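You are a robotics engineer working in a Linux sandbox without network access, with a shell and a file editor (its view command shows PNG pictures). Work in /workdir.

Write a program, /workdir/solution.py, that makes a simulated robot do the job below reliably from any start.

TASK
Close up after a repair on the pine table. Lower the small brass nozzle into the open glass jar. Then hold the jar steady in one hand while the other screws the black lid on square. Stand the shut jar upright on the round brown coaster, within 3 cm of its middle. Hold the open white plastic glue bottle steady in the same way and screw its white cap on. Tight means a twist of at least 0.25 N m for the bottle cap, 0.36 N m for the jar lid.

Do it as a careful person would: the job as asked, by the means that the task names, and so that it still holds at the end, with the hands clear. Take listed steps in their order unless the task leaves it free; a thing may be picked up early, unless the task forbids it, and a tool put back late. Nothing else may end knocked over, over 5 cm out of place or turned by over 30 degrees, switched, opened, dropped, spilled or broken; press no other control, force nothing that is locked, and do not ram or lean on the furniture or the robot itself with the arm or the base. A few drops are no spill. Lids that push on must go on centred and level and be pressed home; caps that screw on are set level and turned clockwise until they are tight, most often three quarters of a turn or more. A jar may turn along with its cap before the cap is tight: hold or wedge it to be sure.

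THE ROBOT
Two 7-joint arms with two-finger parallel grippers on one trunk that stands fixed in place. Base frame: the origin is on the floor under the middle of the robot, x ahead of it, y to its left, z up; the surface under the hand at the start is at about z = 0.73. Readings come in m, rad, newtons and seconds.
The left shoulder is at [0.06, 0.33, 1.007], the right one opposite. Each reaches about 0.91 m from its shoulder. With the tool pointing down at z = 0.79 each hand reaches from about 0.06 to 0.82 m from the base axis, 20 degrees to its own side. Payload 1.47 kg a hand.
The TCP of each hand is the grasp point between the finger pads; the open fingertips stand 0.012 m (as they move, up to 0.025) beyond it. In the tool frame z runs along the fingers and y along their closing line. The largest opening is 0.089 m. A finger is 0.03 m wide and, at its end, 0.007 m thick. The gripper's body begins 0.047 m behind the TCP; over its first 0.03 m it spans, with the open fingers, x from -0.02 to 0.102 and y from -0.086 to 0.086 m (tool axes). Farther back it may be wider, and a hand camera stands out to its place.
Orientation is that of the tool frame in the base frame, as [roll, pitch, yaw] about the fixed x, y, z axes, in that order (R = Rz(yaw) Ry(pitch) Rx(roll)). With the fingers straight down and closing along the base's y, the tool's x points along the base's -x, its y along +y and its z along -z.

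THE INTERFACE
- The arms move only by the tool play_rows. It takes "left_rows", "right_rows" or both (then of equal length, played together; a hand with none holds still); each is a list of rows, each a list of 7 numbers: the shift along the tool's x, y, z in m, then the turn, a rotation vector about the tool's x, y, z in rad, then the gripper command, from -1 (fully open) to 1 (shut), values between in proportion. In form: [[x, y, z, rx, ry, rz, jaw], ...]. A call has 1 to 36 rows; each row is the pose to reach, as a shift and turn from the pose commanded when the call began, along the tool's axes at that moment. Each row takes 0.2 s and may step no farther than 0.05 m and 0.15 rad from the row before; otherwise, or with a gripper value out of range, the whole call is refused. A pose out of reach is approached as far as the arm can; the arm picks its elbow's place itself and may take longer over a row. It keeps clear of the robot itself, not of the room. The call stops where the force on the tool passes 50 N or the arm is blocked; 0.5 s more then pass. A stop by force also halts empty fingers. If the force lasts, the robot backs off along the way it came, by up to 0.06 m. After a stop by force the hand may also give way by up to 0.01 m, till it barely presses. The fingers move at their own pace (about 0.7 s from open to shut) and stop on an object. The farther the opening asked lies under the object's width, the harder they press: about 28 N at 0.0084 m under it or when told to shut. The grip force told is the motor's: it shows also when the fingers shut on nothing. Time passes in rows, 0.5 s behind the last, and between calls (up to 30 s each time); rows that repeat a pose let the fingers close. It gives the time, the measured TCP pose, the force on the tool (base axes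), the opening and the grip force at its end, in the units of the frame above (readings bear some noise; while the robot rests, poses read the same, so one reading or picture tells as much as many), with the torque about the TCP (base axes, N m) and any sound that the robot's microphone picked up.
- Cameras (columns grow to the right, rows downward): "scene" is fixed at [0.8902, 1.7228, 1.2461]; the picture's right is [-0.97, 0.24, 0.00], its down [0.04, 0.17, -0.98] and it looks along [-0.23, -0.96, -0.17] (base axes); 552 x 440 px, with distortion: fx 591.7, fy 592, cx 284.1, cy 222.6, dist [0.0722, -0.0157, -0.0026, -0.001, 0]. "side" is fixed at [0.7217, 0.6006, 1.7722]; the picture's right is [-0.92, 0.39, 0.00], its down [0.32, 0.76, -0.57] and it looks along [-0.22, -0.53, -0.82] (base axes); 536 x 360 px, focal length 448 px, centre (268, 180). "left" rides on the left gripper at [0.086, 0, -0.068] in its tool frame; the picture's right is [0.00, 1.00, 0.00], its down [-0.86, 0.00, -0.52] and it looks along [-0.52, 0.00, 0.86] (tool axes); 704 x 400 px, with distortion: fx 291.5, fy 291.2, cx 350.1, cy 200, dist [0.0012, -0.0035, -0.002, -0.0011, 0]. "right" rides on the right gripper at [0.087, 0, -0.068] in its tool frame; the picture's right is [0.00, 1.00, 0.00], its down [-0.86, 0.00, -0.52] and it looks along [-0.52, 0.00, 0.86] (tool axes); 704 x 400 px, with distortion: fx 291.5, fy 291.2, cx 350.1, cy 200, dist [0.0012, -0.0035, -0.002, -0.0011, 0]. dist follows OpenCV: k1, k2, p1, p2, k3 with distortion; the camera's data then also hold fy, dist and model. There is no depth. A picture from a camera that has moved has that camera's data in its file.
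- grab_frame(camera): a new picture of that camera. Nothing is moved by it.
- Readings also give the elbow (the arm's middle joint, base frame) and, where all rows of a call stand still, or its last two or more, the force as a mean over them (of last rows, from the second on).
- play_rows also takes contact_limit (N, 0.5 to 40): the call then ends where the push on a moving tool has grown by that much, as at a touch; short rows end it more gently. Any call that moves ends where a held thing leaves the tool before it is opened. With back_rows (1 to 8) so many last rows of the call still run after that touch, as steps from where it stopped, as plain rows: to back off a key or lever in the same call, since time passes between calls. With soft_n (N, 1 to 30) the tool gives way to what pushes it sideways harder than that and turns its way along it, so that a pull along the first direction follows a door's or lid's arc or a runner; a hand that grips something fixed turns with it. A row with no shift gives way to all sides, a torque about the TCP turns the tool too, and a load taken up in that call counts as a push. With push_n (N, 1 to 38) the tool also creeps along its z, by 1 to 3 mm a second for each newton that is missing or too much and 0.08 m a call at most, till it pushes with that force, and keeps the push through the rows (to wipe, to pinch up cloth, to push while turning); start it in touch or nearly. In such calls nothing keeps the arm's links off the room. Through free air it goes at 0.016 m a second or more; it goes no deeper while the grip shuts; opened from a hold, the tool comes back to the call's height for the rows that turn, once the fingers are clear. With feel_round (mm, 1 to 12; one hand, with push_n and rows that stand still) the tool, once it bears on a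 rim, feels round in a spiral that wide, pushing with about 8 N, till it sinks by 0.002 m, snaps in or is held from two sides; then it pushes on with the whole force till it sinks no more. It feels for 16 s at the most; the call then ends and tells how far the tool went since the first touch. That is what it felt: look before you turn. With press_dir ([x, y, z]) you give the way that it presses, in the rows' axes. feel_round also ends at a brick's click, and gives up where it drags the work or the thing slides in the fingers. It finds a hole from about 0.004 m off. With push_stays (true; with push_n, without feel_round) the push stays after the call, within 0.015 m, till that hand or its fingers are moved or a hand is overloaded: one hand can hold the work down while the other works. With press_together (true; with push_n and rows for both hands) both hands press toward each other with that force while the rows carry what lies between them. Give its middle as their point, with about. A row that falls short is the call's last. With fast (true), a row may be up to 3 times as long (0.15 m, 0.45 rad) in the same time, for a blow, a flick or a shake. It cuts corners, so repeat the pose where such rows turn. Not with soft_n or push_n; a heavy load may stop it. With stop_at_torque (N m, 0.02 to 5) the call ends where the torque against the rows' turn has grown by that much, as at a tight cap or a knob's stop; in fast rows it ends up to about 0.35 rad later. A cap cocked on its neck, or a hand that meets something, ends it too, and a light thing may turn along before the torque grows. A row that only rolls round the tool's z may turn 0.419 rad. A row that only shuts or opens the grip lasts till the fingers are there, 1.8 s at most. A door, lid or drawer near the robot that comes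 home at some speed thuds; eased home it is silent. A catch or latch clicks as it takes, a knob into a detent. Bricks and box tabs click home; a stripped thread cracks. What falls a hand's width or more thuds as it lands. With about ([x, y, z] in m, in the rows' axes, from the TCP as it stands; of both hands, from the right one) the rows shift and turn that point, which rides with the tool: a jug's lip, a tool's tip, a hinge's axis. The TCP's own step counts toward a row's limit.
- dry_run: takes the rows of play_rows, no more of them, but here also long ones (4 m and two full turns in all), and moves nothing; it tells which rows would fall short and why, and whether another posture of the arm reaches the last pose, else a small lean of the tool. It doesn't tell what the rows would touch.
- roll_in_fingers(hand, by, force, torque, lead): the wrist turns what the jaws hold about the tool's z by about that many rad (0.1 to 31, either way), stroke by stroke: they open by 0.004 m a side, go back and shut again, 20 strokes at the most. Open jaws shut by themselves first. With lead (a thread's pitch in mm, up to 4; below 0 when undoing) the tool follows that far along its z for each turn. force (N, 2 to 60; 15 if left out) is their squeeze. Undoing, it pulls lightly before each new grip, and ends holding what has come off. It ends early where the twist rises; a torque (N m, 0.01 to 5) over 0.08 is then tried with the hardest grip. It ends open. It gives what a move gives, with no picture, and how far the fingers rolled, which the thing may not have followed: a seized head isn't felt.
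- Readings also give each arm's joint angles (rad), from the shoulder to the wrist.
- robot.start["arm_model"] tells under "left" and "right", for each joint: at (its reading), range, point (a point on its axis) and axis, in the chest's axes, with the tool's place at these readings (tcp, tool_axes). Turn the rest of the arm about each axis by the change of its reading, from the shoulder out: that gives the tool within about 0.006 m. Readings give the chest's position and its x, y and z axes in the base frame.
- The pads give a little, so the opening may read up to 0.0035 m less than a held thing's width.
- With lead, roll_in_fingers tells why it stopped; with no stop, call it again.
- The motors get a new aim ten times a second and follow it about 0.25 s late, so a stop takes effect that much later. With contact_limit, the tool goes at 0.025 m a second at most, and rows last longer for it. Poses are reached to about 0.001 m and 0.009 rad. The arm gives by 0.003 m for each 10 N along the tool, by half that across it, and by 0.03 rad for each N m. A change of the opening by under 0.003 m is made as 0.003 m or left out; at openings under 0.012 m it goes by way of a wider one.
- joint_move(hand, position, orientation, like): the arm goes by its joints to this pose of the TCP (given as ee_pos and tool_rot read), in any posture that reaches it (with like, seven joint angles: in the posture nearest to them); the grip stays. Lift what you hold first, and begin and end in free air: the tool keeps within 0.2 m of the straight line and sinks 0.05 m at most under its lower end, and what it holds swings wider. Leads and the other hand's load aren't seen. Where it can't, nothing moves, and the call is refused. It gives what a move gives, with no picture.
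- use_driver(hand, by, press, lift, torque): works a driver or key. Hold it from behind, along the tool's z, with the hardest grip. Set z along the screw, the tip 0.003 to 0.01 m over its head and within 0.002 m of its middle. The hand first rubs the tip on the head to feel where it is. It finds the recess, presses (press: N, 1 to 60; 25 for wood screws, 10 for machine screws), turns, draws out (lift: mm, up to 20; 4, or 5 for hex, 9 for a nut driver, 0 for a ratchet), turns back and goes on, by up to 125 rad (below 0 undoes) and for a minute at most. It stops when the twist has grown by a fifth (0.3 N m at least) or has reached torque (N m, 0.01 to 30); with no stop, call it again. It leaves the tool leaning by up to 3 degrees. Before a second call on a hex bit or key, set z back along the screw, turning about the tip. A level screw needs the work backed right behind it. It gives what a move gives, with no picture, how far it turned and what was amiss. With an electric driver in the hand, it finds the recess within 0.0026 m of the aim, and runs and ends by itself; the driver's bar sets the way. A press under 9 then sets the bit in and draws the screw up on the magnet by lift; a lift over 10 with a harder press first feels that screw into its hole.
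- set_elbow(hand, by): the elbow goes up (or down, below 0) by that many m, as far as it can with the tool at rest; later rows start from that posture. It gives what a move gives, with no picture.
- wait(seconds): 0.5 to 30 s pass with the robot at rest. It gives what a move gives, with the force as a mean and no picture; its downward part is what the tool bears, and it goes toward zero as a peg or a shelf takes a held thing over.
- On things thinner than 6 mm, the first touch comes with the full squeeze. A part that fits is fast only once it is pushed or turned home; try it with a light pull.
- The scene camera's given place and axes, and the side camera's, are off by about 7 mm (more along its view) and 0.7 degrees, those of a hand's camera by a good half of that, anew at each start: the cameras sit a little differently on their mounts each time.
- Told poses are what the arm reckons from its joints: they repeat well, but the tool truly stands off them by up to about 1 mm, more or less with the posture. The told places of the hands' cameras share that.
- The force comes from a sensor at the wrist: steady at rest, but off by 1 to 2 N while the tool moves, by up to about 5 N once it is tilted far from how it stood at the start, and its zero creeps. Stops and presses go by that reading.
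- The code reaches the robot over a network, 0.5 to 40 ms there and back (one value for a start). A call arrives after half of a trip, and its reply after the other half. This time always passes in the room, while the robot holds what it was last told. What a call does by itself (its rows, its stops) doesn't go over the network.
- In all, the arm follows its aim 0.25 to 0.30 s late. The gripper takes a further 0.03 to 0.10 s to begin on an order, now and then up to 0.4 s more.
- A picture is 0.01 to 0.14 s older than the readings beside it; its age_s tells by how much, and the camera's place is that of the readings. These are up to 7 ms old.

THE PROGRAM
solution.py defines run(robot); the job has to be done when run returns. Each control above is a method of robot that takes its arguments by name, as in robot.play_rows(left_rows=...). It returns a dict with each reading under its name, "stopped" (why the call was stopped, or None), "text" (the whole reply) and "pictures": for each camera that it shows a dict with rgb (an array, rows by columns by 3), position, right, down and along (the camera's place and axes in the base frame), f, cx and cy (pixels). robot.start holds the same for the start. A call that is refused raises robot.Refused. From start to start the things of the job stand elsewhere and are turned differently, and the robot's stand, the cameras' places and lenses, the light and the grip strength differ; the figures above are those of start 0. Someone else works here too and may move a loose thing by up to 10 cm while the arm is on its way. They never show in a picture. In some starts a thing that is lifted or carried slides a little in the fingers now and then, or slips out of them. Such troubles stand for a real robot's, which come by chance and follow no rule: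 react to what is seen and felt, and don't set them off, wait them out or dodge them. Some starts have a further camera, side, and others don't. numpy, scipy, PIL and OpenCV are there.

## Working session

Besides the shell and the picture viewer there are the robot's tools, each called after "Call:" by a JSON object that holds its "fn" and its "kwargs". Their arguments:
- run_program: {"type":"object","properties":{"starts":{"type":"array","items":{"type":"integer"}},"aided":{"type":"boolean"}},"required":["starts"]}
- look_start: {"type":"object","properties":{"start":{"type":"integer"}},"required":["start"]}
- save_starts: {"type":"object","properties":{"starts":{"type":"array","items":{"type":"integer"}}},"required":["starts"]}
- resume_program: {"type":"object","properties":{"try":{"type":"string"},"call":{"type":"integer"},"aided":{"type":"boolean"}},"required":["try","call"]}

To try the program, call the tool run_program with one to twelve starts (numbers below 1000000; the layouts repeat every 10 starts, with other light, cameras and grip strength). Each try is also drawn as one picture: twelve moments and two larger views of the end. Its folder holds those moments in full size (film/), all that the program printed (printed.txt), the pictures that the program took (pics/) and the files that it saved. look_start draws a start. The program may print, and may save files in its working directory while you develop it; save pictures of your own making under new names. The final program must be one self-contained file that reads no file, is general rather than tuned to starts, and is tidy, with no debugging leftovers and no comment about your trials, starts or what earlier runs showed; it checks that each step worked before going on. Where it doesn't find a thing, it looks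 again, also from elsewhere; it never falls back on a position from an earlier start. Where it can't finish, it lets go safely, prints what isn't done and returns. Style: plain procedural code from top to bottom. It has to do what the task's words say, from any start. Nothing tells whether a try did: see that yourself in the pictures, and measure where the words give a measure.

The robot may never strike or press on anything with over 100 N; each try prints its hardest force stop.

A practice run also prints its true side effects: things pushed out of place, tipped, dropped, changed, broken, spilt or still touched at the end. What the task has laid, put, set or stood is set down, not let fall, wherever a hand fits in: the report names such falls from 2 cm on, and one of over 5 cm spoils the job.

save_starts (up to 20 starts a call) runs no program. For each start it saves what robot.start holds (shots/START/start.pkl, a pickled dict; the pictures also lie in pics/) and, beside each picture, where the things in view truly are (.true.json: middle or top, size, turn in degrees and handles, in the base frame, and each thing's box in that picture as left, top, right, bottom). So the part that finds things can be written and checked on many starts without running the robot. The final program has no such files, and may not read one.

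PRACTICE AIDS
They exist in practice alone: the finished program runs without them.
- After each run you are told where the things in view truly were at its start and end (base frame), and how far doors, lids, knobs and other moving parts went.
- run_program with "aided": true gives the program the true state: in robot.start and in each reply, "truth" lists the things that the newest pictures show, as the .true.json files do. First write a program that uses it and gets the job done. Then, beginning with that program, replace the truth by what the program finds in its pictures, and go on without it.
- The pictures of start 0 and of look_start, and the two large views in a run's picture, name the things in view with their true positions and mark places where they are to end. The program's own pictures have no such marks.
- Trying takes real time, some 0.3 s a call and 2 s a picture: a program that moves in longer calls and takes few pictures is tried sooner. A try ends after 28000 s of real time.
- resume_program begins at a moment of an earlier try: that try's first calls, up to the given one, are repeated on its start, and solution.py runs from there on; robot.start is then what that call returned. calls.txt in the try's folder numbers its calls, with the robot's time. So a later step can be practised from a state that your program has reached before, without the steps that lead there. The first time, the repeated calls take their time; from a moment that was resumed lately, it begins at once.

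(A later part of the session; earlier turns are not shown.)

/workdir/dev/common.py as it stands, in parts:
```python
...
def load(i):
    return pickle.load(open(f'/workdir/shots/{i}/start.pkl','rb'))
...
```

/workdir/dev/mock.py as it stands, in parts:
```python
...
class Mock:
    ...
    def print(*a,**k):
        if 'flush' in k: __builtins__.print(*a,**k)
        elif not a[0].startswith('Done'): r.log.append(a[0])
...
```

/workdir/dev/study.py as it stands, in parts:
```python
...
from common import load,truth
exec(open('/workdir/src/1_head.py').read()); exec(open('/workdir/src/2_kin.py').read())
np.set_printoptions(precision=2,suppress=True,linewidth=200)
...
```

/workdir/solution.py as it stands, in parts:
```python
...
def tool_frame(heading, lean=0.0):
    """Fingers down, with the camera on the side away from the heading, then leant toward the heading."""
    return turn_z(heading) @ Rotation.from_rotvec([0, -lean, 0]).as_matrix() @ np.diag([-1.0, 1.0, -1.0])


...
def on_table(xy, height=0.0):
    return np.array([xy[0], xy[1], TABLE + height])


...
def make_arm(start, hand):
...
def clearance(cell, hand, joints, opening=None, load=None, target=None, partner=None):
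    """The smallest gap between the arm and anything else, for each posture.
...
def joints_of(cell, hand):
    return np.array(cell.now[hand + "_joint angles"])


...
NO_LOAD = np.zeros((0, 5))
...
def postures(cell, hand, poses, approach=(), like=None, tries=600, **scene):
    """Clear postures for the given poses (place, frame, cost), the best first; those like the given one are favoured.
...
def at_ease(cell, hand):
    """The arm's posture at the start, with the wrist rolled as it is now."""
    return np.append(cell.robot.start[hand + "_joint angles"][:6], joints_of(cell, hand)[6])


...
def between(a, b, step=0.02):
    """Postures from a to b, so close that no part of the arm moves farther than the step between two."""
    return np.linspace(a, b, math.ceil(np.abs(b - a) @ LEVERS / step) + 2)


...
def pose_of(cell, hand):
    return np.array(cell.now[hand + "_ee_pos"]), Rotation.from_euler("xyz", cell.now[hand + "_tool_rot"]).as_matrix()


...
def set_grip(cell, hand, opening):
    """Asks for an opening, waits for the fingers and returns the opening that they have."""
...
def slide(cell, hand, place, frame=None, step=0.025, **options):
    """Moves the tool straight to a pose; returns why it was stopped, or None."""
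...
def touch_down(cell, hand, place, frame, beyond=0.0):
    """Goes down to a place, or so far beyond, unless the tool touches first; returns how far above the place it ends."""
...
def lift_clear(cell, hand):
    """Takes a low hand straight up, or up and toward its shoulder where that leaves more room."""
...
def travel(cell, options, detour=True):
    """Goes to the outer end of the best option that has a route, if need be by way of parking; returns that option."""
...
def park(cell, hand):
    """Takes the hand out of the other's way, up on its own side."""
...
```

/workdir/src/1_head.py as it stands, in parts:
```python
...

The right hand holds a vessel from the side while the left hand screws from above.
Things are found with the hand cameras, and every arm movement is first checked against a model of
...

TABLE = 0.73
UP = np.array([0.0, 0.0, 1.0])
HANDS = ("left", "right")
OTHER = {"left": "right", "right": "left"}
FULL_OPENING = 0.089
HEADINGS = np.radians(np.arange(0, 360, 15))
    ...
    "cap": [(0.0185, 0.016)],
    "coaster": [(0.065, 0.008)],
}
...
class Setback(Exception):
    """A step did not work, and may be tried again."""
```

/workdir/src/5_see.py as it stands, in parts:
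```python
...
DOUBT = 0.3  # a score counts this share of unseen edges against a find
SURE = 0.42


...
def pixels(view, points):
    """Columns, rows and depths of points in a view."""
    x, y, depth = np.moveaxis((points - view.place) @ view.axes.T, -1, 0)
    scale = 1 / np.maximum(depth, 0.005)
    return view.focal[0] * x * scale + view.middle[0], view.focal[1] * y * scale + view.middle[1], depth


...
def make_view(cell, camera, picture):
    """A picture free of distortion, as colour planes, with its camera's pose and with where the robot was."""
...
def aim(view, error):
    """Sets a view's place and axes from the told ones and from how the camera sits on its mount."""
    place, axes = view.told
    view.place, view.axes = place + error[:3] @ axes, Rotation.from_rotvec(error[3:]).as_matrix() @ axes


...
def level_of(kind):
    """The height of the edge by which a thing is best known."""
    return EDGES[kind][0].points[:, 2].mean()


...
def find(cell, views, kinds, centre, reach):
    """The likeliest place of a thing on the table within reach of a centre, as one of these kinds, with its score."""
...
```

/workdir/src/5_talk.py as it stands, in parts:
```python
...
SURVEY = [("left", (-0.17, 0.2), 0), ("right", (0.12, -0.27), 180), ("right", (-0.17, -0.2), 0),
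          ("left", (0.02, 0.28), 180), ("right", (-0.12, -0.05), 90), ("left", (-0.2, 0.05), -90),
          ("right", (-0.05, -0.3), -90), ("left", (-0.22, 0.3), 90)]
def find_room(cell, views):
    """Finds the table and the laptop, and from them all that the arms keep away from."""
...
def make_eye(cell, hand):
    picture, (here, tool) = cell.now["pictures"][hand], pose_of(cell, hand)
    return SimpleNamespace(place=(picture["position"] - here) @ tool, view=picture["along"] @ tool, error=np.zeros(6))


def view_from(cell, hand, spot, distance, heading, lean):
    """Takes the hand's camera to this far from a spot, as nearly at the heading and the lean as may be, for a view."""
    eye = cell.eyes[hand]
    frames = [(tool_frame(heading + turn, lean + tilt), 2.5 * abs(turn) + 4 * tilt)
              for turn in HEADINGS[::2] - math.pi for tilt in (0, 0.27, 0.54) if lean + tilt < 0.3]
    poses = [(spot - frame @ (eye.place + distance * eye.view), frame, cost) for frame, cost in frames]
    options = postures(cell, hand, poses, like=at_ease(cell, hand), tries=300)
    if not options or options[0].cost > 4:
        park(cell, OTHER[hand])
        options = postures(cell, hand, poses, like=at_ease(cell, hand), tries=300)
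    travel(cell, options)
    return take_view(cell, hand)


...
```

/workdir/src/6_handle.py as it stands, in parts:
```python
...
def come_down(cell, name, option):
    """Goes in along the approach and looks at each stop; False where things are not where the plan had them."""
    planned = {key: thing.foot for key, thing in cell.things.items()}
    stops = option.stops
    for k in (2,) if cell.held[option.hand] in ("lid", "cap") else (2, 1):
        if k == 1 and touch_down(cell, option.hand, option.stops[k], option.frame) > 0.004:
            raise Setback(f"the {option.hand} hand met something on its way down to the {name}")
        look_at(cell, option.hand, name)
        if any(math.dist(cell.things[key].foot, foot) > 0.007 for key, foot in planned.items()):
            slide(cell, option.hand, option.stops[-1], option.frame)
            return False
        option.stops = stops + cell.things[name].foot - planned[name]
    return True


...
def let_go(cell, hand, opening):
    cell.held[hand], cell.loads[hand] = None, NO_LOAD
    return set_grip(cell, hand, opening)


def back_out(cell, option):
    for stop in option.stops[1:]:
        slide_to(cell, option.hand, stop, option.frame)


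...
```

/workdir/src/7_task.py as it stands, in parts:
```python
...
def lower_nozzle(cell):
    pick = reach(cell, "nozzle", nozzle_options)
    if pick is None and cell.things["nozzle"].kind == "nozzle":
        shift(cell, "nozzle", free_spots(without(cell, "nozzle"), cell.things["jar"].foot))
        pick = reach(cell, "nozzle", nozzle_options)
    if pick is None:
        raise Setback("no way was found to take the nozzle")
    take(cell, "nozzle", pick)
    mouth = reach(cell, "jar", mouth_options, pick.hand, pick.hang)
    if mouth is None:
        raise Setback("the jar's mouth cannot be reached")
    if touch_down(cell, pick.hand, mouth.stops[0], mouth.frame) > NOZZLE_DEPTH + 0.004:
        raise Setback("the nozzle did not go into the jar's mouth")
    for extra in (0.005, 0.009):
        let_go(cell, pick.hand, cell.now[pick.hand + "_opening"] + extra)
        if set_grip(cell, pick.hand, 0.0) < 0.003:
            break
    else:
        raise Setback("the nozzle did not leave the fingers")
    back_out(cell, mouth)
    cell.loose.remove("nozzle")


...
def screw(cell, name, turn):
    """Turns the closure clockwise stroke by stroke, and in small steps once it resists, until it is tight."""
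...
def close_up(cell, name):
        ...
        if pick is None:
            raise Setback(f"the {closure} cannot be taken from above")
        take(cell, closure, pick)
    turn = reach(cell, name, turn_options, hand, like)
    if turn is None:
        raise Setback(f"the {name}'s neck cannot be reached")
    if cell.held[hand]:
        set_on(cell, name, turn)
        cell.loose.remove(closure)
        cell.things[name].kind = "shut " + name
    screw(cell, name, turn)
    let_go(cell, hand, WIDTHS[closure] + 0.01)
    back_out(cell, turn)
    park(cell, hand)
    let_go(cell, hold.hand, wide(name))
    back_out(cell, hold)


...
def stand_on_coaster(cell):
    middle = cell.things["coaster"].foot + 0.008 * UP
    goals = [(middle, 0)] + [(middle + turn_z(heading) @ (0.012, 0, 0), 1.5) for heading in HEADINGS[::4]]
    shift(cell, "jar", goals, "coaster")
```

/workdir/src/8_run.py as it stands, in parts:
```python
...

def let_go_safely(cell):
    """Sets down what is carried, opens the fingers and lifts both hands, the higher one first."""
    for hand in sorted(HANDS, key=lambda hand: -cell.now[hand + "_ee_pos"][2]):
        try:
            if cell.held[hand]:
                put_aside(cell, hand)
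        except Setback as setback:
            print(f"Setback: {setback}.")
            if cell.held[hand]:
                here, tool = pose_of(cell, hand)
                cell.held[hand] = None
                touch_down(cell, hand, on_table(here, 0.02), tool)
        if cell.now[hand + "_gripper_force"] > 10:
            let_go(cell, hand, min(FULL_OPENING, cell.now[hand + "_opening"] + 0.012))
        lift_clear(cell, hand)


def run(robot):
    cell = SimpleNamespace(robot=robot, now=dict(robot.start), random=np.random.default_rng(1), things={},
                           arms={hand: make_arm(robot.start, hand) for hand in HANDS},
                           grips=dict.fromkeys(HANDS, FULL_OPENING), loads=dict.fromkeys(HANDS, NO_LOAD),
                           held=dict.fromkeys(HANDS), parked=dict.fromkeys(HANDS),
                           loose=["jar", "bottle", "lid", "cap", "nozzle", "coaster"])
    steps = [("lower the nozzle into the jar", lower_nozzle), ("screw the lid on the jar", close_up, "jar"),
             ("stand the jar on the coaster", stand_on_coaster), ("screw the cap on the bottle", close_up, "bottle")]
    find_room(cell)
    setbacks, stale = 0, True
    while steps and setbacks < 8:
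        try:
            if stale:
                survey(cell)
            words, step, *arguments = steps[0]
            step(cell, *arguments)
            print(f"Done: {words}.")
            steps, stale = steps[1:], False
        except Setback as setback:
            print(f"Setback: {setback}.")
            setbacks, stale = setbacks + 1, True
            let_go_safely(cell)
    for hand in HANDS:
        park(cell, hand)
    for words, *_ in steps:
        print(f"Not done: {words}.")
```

View /workdir/dev/a.png

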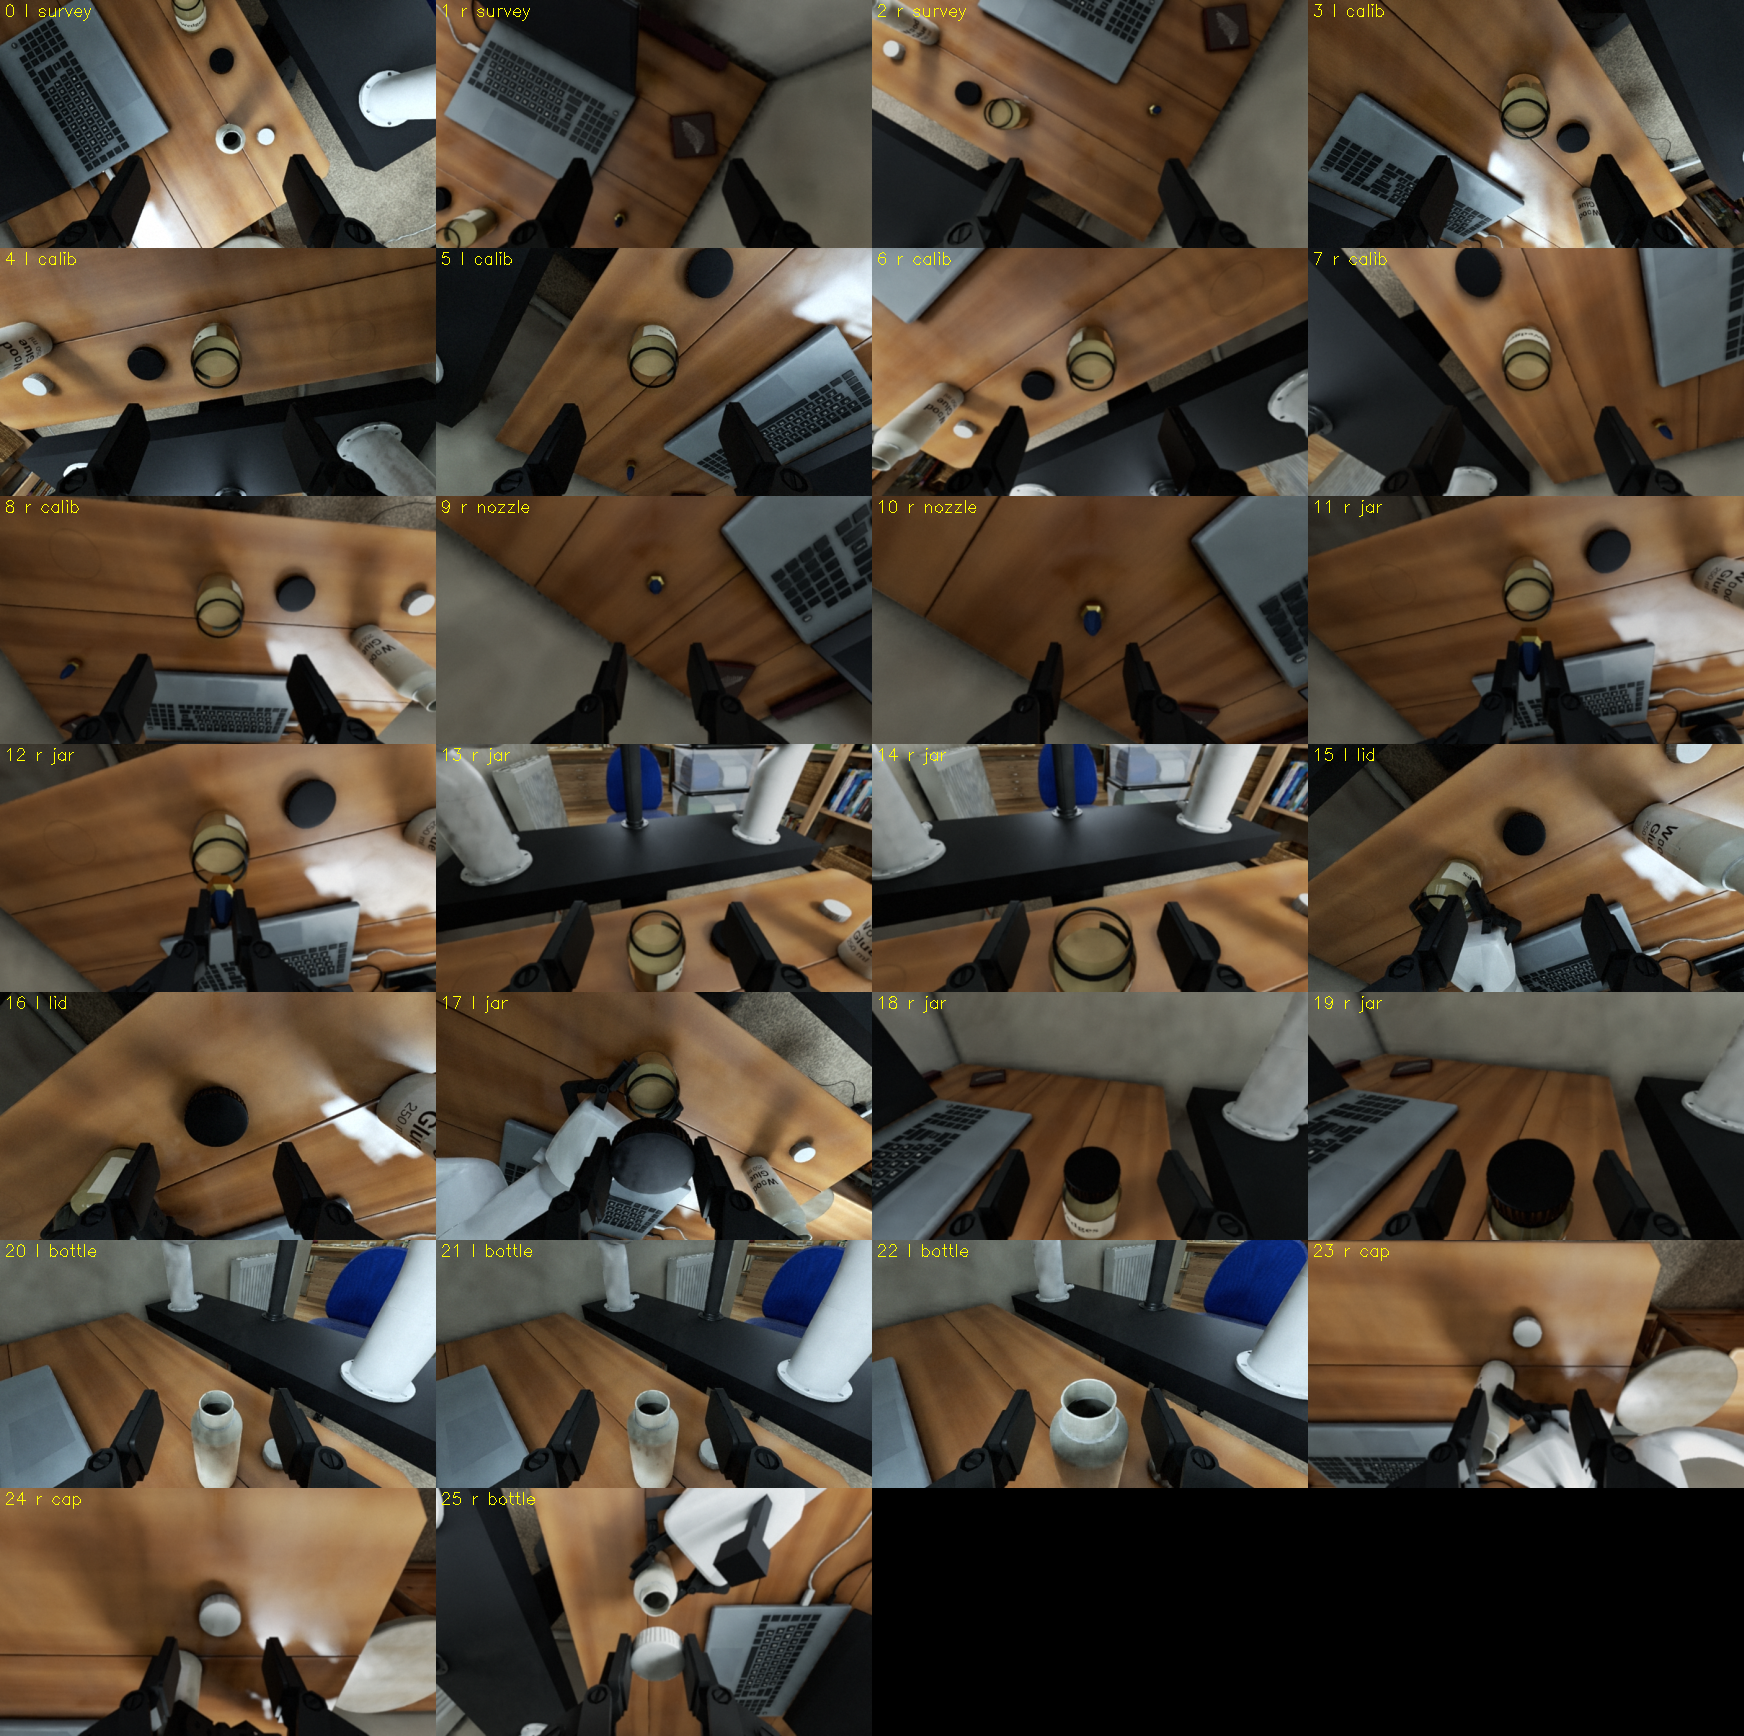

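```bash
cd /workdir; python - <<'E'
import re
s=open('src/5_talk.py').read()
head=s[:s.index('def view_from')]
s=head+'''def take_aim(cell, hand, spot, distance, heading, lean):
    """Takes the hand's camera to this far from a spot, as nearly at the heading and the lean as may be."""
    eye = cell.eyes[hand]
    frames = [(tool_frame(heading + turn, lean + tilt), 2.5 * abs(turn) + 4 * tilt)
              for turn in HEADINGS[::2] - math.pi for tilt in (0, 0.27, 0.54) if lean + tilt < 0.1]
    poses = [(spot - frame @ (eye.place + distance * eye.view), frame, cost) for frame, cost in frames]
    options = postures(cell, hand, poses, like=at_ease(cell, hand), tries=300)
    if (not options or options[0].cost > 4) and cell.grips[OTHER[hand]] > 0:
        park(cell, OTHER[hand])
        options = postures(cell, hand, poses, like=at_ease(cell, hand), tries=300)
    travel(cell, options)


def is_sure(found, margin=0.0):
    return found.share > 0.5 and found.score > (0.4 if "nozzle" in found.kind else 0.5) + margin


def sort_out(cell, views):
    """Finds the things anew in views of the whole table."""
    cell.things = {}
    for name, kinds in cell.kinds.items():
        found = find(cell, views, kinds, cell.room.table[0], 0.45)
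        if is_sure(found):
            cell.things[name] = found
    jar, coaster = cell.things.get("jar"), cell.things.get("coaster")
    if jar and coaster and math.dist(jar.foot, coaster.foot) < 0.055:
        cell.things["jar"] = find(cell, views, [jar.kind], jar.foot + COASTER_TOP * UP, 0.016)


def survey(cell):
    """Looks over the table for all loose things, and from further places where some are missing."""
    views = []
    for hand in HANDS:
        if cell.grips[hand] < FULL_OPENING:
            set_grip(cell, hand, FULL_OPENING)
    for hand, spot, heading in SURVEY:
        middle, axes, _ = cell.room.table
        take_aim(cell, hand, middle + axes[:, :2] @ spot, 0.42, math.radians(heading), -0.54)
        views.append(take_view(cell, hand))
        if len(views) == 3 and not cell.calibrated:
            find_room(cell, cell.first_views + views)
        if len(views) >= 3:
            sort_out(cell, views)
            if all(name in cell.things or name in cell.done for name in cell.kinds):
                break
    for hand in HANDS:
        if hand not in cell.calibrated and "jar" in cell.things:
            calibrate(cell, hand, [view for view in views if view.camera == hand])


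def look_at(cell, hand, name):
    """Measures a thing with the hand's camera and notes others that have moved; returns the view if it shows the thing."""
    view, shown = take_view(cell, hand), False
    for key, thing in cell.things.items():
        found = find(cell, [view], [thing.kind], thing.foot, 0.016)
        if not is_sure(found, 0.05):
            elsewhere = find(cell, [view], [thing.kind], thing.foot, 0.12)
            if elsewhere.score > found.score + 0.1 and is_sure(elsewhere, 0.0 if key == name else 0.1):
                found = elsewhere
        if is_sure(found, -0.15) if key == name else is_sure(found, 0.1) and math.dist(found.foot, thing.foot) > 0.02:
            cell.things[key], shown = found, shown or key == name
    return view if shown else None


def look_around(cell, hand, name):
    """Looks for a thing from higher up and from several sides."""
    for heading in HEADINGS[::8]:
        take_aim(cell, hand, cell.things[name].foot, 0.38, heading, 0.0)
        if look_at(cell, hand, name):
            return
    raise Setback(f"the {name} is no longer to be seen")


def circle_views(cell, hand, name):
    """Close views of a thing from three sides, begun anew where it moves in between."""
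    views, heading = [], math.atan2(*-pose_of(cell, hand)[1][1::-1, 0])
    for _ in range(9):
        thing = cell.things[name]
        take_aim(cell, hand, thing.foot + level_of(thing.kind) * UP, 0.2, heading + 2.1 * len(views), 0.0)
        view = look_at(cell, hand, name)
        if not view:
            look_around(cell, hand, name)
        views = views + [view] if view and math.dist(cell.things[name].foot, thing.foot) < 0.025 else []
        if len(views) == 3:
            return views
    raise Setback(f"the {name} could not be seen from all sides")


def calibrate(cell, hand, far_views):
    """Finds how the hand's camera sits on its mount, as what makes its views agree on where the things are."""
    views = circle_views(cell, hand, "jar") + far_views
    sightings = []
    for count, view in enumerate(views):
        for k, (name, thing) in enumerate(cell.things.items()):
            found = find(cell, [view], [thing.kind], thing.foot, 0.02)
            point = found.foot + level_of(found.kind) * UP
            if is_sure(found) and found.share > 0.75 and name != "coaster":
                spread = 0.0015 if name == "jar" and count < 3 else 0.005
                sightings.append((view, k, point[2], np.array(pixels(view, point)[:2]), spread * view.focal[0]))

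    def misfits(unknowns):
        places = unknowns[6:].reshape(-1, 2)
        for view in views:
            aim(view, unknowns[:6])
        return np.concatenate([(unknowns - guess) / doubts] + [
            (pixels(view, np.append(places[k], level))[:2] - seen) / spread for view, k, level, seen, spread in sightings])

    guess = np.concatenate([np.zeros(6)] + [thing.foot[:2] for thing in cell.things.values()])
    doubts = np.repeat([0.003, 0.005, 0.05], [3, 3, len(guess) - 6])
    fit = least_squares(misfits, guess, loss="soft_l1", x_scale=0.001)
    cell.eyes[hand].error = fit.x[:6]
    for thing, place in zip(cell.things.values(), fit.x[6:].reshape(-1, 2)):
        thing.foot = np.append(place, thing.foot[2])
    cell.calibrated.append(hand)
'''
open('src/5_talk.py','w').write(s)

s=open('src/6_handle.py').read()
old=s[s.index('        look_at(cell, option.hand, name)\n'):s.index('        option.stops = stops +')]
s=s.replace(old,'''        shown = look_at(cell, option.hand, name)
        if not shown or any(math.dist(cell.things[key].foot, foot) > 0.007 for key, foot in planned.items()):
            slide(cell, option.hand, option.stops[-1], option.frame)
            if not shown:
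                look_around(cell, option.hand, name)
            return False
''')
open('src/6_handle.py','w').write(s)

s=open('src/7_task.py').read()
s=s.replace('''    back_out(cell, mouth)
    cell.loose.remove("nozzle")
''','''    cell.done.add("nozzle")
    back_out(cell, mouth)
''')
s=s.replace('''        cell.loose.remove(closure)
        cell.things[name].kind = "shut " + name
    screw(cell, name, turn)
''','''        cell.things[name].kind, cell.kinds[name] = "shut " + name, ["shut " + name]
        cell.kinds = {key: kinds for key, kinds in cell.kinds.items() if key not in (closure, "nozzle")}
    screw(cell, name, turn)
    cell.done.add(closure)
''')
s=s.replace('foot + 0.008 * UP','foot + COASTER_TOP * UP')
open('src/7_task.py','w').write(s)

s=open('src/1_head.py').read()
s=s.replace('The right hand holds a vessel from the side while the left hand screws from above.','One hand holds a vessel from the side while the other screws from above.')
s=s.replace('TABLE = 0.73\n','TABLE = 0.73\nCOASTER_TOP = 0.008\n').replace('"coaster": [(0.065, 0.008)]','"coaster": [(0.065, COASTER_TOP)]')
open('src/1_head.py','w').write(s)
s=open('src/5_see.py').read()
s=s.replace('SURE = 0.42\n','')
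open('src/5_see.py','w').write(s)

s=open('src/8_run.py').read()
s=s[:s.index('def run(robot)')]+'''def open_steps(cell):
    """The steps that are left, each with its words, the things that it needs, its function and its arguments."""
    jar, coaster = cell.things.get("jar"), cell.things.get("coaster")
    placed = jar and coaster and math.dist(jar.foot[:2], coaster.foot[:2]) < 0.022
    loose = set(cell.kinds)
    steps = [("nozzle" in cell.things or "nozzle" not in cell.done,
              "lower the nozzle into the jar", {"nozzle", "jar"}, lower_nozzle),
             ("lid" not in cell.done, "screw the lid on the jar", {"jar", "lid"} & loose, close_up, "jar"),
             (not placed, "stand the jar on the coaster", {"jar", "coaster"}, stand_on_coaster),
             ("cap" not in cell.done, "screw the cap on the bottle", {"bottle", "cap"} & loose, close_up, "bottle")]
    return [step for is_open, *step in steps if is_open]


def attempt(action, cell, *arguments):
    """Carries out an action; False after a setback."""
    try:
        action(cell, *arguments)
    except (Setback, cell.robot.Refused) as setback:
        print(f"Setback: {setback}.")
        return False
    return True


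def next_step(cell):
    """Looks at how things stand, and takes the first step that is left."""
    survey(cell)
    cell.steps = open_steps(cell)
    if cell.steps:
        words, needs, step, *arguments = cell.steps[0]
        if needs - set(cell.things):
            raise Setback("the " + " and the ".join(sorted(needs - set(cell.things))) + " could not be found")
        print(f"Next: {words}.")
        step(cell, *arguments)


def make_cell(robot):
    """All that is known of the robot, the room, the things and the job."""
    cell = SimpleNamespace(robot=robot, now=dict(robot.start), random=np.random.default_rng(1),
                           arms={hand: make_arm(robot.start, hand) for hand in HANDS},
                           grips=dict.fromkeys(HANDS, FULL_OPENING), loads=dict.fromkeys(HANDS, NO_LOAD),
                           held=dict.fromkeys(HANDS), parked=dict.fromkeys(HANDS), calibrated=[], things={}, done=set(),
                           kinds={name: [name] for name in ("lid", "bottle", "jar", "coaster", "cap", "nozzle")})
    cell.kinds["nozzle"].append("lying nozzle")
    cell.eyes = {hand: make_eye(cell, hand) for hand in HANDS}
    cell.first_views = [make_view(cell, camera, picture) for camera, picture in cell.now["pictures"].items() if camera != "scene"]
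    cell.steps = open_steps(cell)
    find_room(cell, cell.first_views)
    return cell


def run(robot):
    cell = make_cell(robot)
    for _ in range(MOST_ROUNDS):
        if not attempt(next_step, cell):
            let_go_safely(cell)
        if not cell.steps:
            break
    for hand in HANDS:
        attempt(park, cell, hand)
    for words, *_ in open_steps(cell):
        print(f"Not done: {words}.")
'''
old=s[s.index('def let_go_safely'):s.index('def open_steps')]
s=s.replace(old,'''MOST_ROUNDS = 14


def free_hand(cell, hand):
    """Lowers what the hand still holds to where it rests, opens the fingers and lifts the hand."""
    if cell.held[hand]:
        here, tool = pose_of(cell, hand)
        cell.held[hand] = None
        touch_down(cell, hand, on_table(here, 0.02), tool)
    if cell.now[hand + "_gripper_force"] > 10:
        let_go(cell, hand, min(FULL_OPENING, cell.now[hand + "_opening"] + 0.012))
    lift_clear(cell, hand)


def let_go_safely(cell):
    """Sets down what is carried and frees both hands, the higher one first."""
    for hand in sorted(HANDS, key=lambda hand: -cell.now[hand + "_ee_pos"][2]):
        if cell.held[hand]:
            attempt(put_aside, cell, hand)
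        attempt(free_hand, cell, hand)


''')
open('src/8_run.py','w').write(s)
E
cat > build.sh <<'E'
#!/bin/bash
cd /workdir
case $1 in
log) cat src/[1-8]*.py dev/log.py > solution.py;;
*) cat src/[1-8]*.py > solution.py;;
esac
python -c "import ast;ast.parse(open('solution.py').read())"
E
cat > dev/log.py <<'E'


def _wrap():
    import pickle, time
    NAMES={'spray nozzle':'nozzle','jar of fittings':'jar','coaster':'coaster','wood glue bottle':'bottle','bottle cap':'cap','jar lid':'lid'}
    SHOTS=[]; TRUTH={}; TAG=['']
    g=globals(); depth=[0]
    def tr(r):
        t={NAMES[t['name']]:t for t in r.get('truth',[]) if t['name'] in NAMES}
        for n in t:
            if n in TRUTH and (math.dist(t[n]['centre'],TRUTH[n]['centre'])>0.004 or abs(t[n]['tilt']-TRUTH[n]['tilt'])>4): print('      TRUE',n,TRUTH[n]['centre'],'->',t[n]['centre'],'tilt',t[n]['tilt'])
        TRUTH.update(t); return t
    def told(cell,names):
        out=[]
        for n in names:
            f=cell.things.get(n)
            if f is None: out.append(n+' MISSING'); continue
            e=f' err {((f.foot[:2]-TRUTH[n]["centre"][:2])*1000).round(1)}' if n in TRUTH else ''
            out.append(f'{f.kind} {f.foot.round(4)[:2]} s{f.score:.2f}/{f.share:.1f}{e}')
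        return '; '.join(out)
    def take_view(cell,camera):
        r=cell.robot.grab_frame(camera=camera); seen=list(tr(r))
        SHOTS.append(dict(tag=TAG[0],cam=camera,pic=r['pictures'][camera],truth=dict(TRUTH),seen=seen,held=dict(cell.held),loads=dict(cell.loads),error=cell.eyes[camera].error.copy(),room=vars(cell.room),
                          things={n:dict(vars(t)) for n,t in cell.things.items()},state={k:v for k,v in cell.now.items() if k not in('pictures','truth','arm_model','text')}))
        return make_view(cell,camera,r['pictures'][camera])
    g['take_view']=take_view
    def wrap(name):
        f=g[name]
        def w(cell,*a,**k):
            tag=' '.join(str(x) if isinstance(x,str) else getattr(x,'__name__','') for x in a).strip()
            t=time.process_time(); depth[0]+=1
            if name in('survey','look_at'): TAG[0]=a[1] if a else name
            before={n:t.foot for n,t in cell.things.items()}
            try:
                r=f(cell,*a,**k)
                return r
            except Setback as e:
                r='!!'; raise
            finally:
                depth[0]-=1; h=next((x for x in a if isinstance(x,str) and x in HANDS),None) or next((x.hand for x in a if hasattr(x,'hand')),None); n=cell.now
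                x=locals().get('r'); x=round(float(x),4) if isinstance(x,(float,np.floating)) else x if isinstance(x,(str,bool)) else len(x) if isinstance(x,list) else 'None' if x is None and name=='look_at' else ''
                more=f" p={n[h+'_ee_pos']} F={n[h+'_contact_force']} Tz={n[h+'_ft_torque'][2]} o={n[h+'_opening']} {(n['stopped'] or '')[:70]}" if h else ''
                if name=='look_at': more=f' #{len(SHOTS)-1} '+told(cell,[a[1]]+[m for m in before if m!=a[1] and math.dist(before[m],cell.things[m].foot)>0])
                if name=='sort_out': more=f' #{len(SHOTS)-1} '+told(cell,cell.kinds)
                if name=='calibrate': more=f' {(cell.eyes[h].error*1000).round(1)} '+told(cell,cell.kinds)
                if name=='find_room': more=f' table {cell.room.table[0].round(3)[:2]} laptop {cell.room.laptop[0].round(3)[:2]}'
                print(f"[{n['time']:.0f}] {' '*depth[0]}{name} {tag} -> {x} cpu {time.process_time()-t:.1f}{more}")
        w.__name__=name; g[name]=w
    for n in 'find_room survey sort_out look_at look_around calibrate reach grasp take set_down set_on regrip screw back_out touch_down squeeze let_go hold_options shifting_options nozzle_options put_aside'.split(): wrap(n)
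    p=g['play']
    def play(cell,hand,steps,**o):
        q0=joints_of(cell,hand); r=p(cell,hand,steps,**o); last=np.array(steps[-1],float)
        if abs(last[5])>0.04 or 'push_n' in o:
            print(f"[{r['time']:.0f}]      turn {last[5]:.2f} {o} z={r[hand+'_ee_pos'][2]} yaw={r[hand+'_tool_rot'][2]} F={r[hand+'_contact_force']} T={r[hand+'_ft_torque']} To={r[OTHER[hand]+'_ft_torque'][2]} {(r['stopped'] or '')[:80]}")
        odd={k:v for k,v in r.items() if 'heard' in k or 'reach' in k or 'short' in k or 'felt' in k or 'feel' in k or 'sound' in k}
        if odd: print('      ',odd)
        if 'feel_round' in o: print(r['text'][-400:])
        return r
    g['play']=play
    pt=g['pass_through']
    def pass_through(cell,hand,route):
        for q in route:
            q0=joints_of(cell,hand); t=cell.now['time']
            try: ok=pt(cell,hand,[q])
            except Setback: print(f"[{cell.now['time']:.0f}]   JM SETBACK",hand,'to',cell.now[hand+'_ee_pos'],cell.now['stopped']); raise
            if not ok:
                print('   JM FAIL',hand,'from',q0.round(3).tolist(),'to',q.round(3).tolist(),'got',cell.now[hand+'_joint angles'],'other',cell.now[OTHER[hand]+'_joint angles'],'gap',clearance(cell,hand,between(q0,q)).min().round(3)); return False
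            off=np.abs(joints_of(cell,hand)-q).max(); dt=cell.now['time']-t
            print(f"[{cell.now['time']:.0f}]        jm {hand} move {np.abs(q-q0).max():.2f} off {off:.2f} dt {dt:.1f} p={cell.now[hand+'_ee_pos']}",*( ['from',q0.round(3).tolist(),'to',q.round(3).tolist(),'got',cell.now[hand+'_joint angles']] if off>0.1 else []))
        return True
    g['pass_through']=pass_through
    run0=g['run']
    def run(robot):
        tr(robot.start)
        try: run0(robot)
        finally: pickle.dump(SHOTS,open('shots.pkl','wb'))
    g['run']=run
_wrap()
E
./build.sh log; python -m pyflakes solution.py 2>&1 | head; python - <<'E'
import pickle
s=pickle.load(open('/workdir/shots/3/start.pkl','rb')); print(s.keys(), s['pictures'].keys())
E
```

```text
python3.13: No module named pyflakes
dict_keys(['stopped', 'text', 'time', 'left_ee_pos', 'left_tool_rot', 'left_contact_force', 'left_ft_torque', 'left_opening', 'left_gripper_force', 'left_joint angles', 'left_elbow', 'right_ee_pos', 'right_tool_rot', 'right_contact_force', 'right_ft_torque', 'right_opening', 'right_gripper_force', 'right_joint angles', 'right_elbow', 'chest position', 'chest axes', 'pictures', 'arm_model']) dict_keys(['scene', 'right', 'left', 'side'])
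```

Call:
{"fn": "run_program", "kwargs": {"starts": [3], "aided": true}}

```text
start 3: the program ran to its end; ended at 485 s after 292 calls; force stops 0; side effects: none; picture: runs/013_start3/film.png
truly, at the start (base frame, m): spray nozzle middle [0.479, -0.368, 0.751], turned -122.0 degrees; jar of fittings middle [0.375, -0.143, 0.779], turned -176.0 degrees; coaster middle [0.642, -0.435, 0.734], turned -42.0 degrees; wood glue bottle middle [0.345, 0.22, 0.799], turned 33.0 degrees; laptop z key middle [0.595, 0.038, 0.747], slid to -0.0 (shut 0.0, open 0.002); laptop x key middle [0.595, 0.019, 0.747], slid to -0.0 (shut 0.0, open 0.002); laptop space bar middle [0.577, -0.048, 0.747], slid to -0.0 (shut 0.0, open 0.002); jar lid middle [0.212, -0.05, 0.737], turned -90.0 degrees; laptop c key middle [0.595, 0.0, 0.747], slid to -0.0 (shut 0.0, open 0.002); bottle cap middle [0.212, 0.15, 0.738], turned -90.0 degrees; laptop v key middle [0.596, -0.019, 0.747], slid to -0.0 (shut 0.0, open 0.002); laptop b key middle [0.596, -0.038, 0.747], slid to -0.0 (shut 0.0, open 0.002); laptop a key middle [0.614, 0.043, 0.747], slid to -0.0 (shut 0.0, open 0.002); laptop s key middle [0.614, 0.024, 0.747], slid to -0.0 (shut 0.0, open 0.002); laptop d key middle [0.614, 0.005, 0.747], slid to -0.0 (shut 0.0, open 0.002); laptop n key middle [0.596, -0.057, 0.747], slid to -0.0 (shut 0.0, open 0.002)
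truly, at the end (base frame, m): spray nozzle middle [0.634, -0.433, 0.763], turned -48.0 degrees; jar of fittings middle [0.644, -0.44, 0.787], turned -162.0 degrees; coaster middle [0.642, -0.435, 0.734], turned -42.0 degrees; wood glue bottle middle [0.344, 0.221, 0.799], turned 33.0 degrees; bottle cap middle [0.344, 0.221, 0.864], turned -6.0 degrees; jar lid middle [0.644, -0.44, 0.832], turned -40.0 degrees
truly, parts that move: laptop z key slides from 0 (shut) to 2 (open) mm: -0 at the start, -0 to -0 on the way, -0 at the end; laptop x key slides from 0 (shut) to 2 (open) mm: -0 at the start, -0 to -0 on the way, -0 at the end; laptop space bar slides from 0 (shut) to 2 (open) mm: -0 at the start, -0 to -0 on the way, -0 at the end; laptop c key slides from 0 (shut) to 2 (open) mm: -0 at the start, -0 to -0 on the way, -0 at the end; laptop v key slides from 0 (shut) to 2 (open) mm: -0 at the start, -0 to -0 on the way, -0 at the end; laptop b key slides from 0 (shut) to 2 (open) mm: -0 at the start, -0 to -0 on the way, -0 at the end; laptop a key slides from 0 (shut) to 2 (open) mm: -0 at the start, -0 to -0 on the way, -0 at the end; laptop s key slides from 0 (shut) to 2 (open) mm: -0 at the start, -0 to -0 on the way, -0 at the end
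[0.1, 0.0, 0.3] Tz=-0.02 o=0.0363 
[444]  regrip cap -> -0.02 cpu 0.0 p=[0.3436, 0.2211, 0.8858] F=[0.1, 0.0, 0.3] Tz=-0.02 o=0.0363 
[445]      turn 2.10 {'push_n': 4, 'stop_at_torque': 0.14} z=0.8857 yaw=2.482 F=[0.2, -0.1, 0.8] T=[0.01, 0.01, -0.16] To=0.23 stopped in row 3 (right hand): the torque grew by the amount asked; the commande
[446]      turn 0.05 {} z=0.8857 yaw=2.445 F=[0.1, -0.3, 0.5] T=[0.0, 0.03, 0.19] To=-0.16 
[447]      turn 0.05 {} z=0.8856 yaw=2.394 F=[0.4, -0.1, 0.3] T=[-0.02, 0.04, 0.24] To=-0.17 
[448]      turn 0.05 {} z=0.8856 yaw=2.345 F=[0.3, -0.2, 0.4] T=[0.0, 0.03, 0.28] To=-0.23 
[449]      turn 0.05 {} z=0.8856 yaw=2.299 F=[0.5, 0.0, 0.3] T=[-0.01, 0.04, 0.32] To=-0.28 
[450]      turn 0.05 {} z=0.8856 yaw=2.25 F=[0.7, -0.1, 0.3] T=[-0.01, 0.06, 0.38] To=-0.34 
[450] screw bottle -> 4.569 cpu 0.2 p=[0.3434, 0.2211, 0.8856] F=[0.7, -0.1, 0.3] Tz=0.38 o=0.0363 
[452] let_go right -> 0.0469 cpu 0.0 p=[0.3434, 0.2212, 0.8855] F=[0.5, -0.1, 0.4] Tz=-0.01 o=0.0469 
[453]      turn -0.38 {} z=0.8999 yaw=2.616 F=[0.3, 0.0, 0.5] T=[-0.02, 0.05, -0.02] To=0.05 
[454] back_out  ->  cpu 0.0 p=[0.3427, 0.2206, 0.9604] F=[0.3, 0.1, 0.4] Tz=-0.02 o=0.0469 
[456]        jm right move 0.71 off 0.06 dt 1.8 p=[0.451, -0.1369, 1.0654]
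[458]        jm right move 0.71 off 0.01 dt 1.6 p=[0.2995, -0.3802, 1.0396]
[459] let_go left -> 0.0739 cpu 0.0 p=[0.3444, 0.2307, 0.8106] F=[-0.3, -0.2, 0.8] Tz=0.07 o=0.0739 
[461] back_out  ->  cpu 0.0 p=[0.3445, 0.2705, 0.9006] F=[-0.2, -0.1, 0.7] Tz=0.04 o=0.0739 
[467]        jm left move 1.20 off 0.00 dt 2.3 p=[0.4087, 0.3573, 1.0895]
[469]        jm left move 1.19 off 0.00 dt 2.2 p=[0.4162, 0.1341, 1.0484]
      TRUE cap [0.345, 0.222, 0.942] -> [0.344, 0.221, 0.864] tilt 0
[471]        jm right move 0.91 off 0.02 dt 2.2 p=[0.6331, -0.332, 1.0472]
[474]        jm right move 1.55 off 0.07 dt 3.0 p=[0.4858, -0.0676, 1.173]
[476]        jm right move 1.17 off 0.01 dt 2.1 p=[0.4169, -0.2668, 1.0475]
[476]  sort_out  ->  cpu 1.8 #36 shut bottle [0.3435 0.2219] s0.74/1.2 err [-0.5  0.9]; shut jar [ 0.6462 -0.4382] s0.75/1.0 err [2.2 1.8]; coaster [ 0.6431 -0.437 ] s0.73/1.0 err [ 1.1 -2. ]
[476] survey  ->  cpu 2.9
[480]        jm left move 1.02 off 0.02 dt 4.2 p=[0.2998, 0.4501, 1.0397]
[482]        jm right move 0.41 off 0.03 dt 1.6 p=[0.3897, -0.3434, 1.025]
[484]        jm right move 0.73 off 0.01 dt 1.6 p=[0.2991, -0.4157, 1.054]
[485]        jm right move 0.31 off 0.00 dt 1.2 p=[0.2999, -0.3795, 1.0397]
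```

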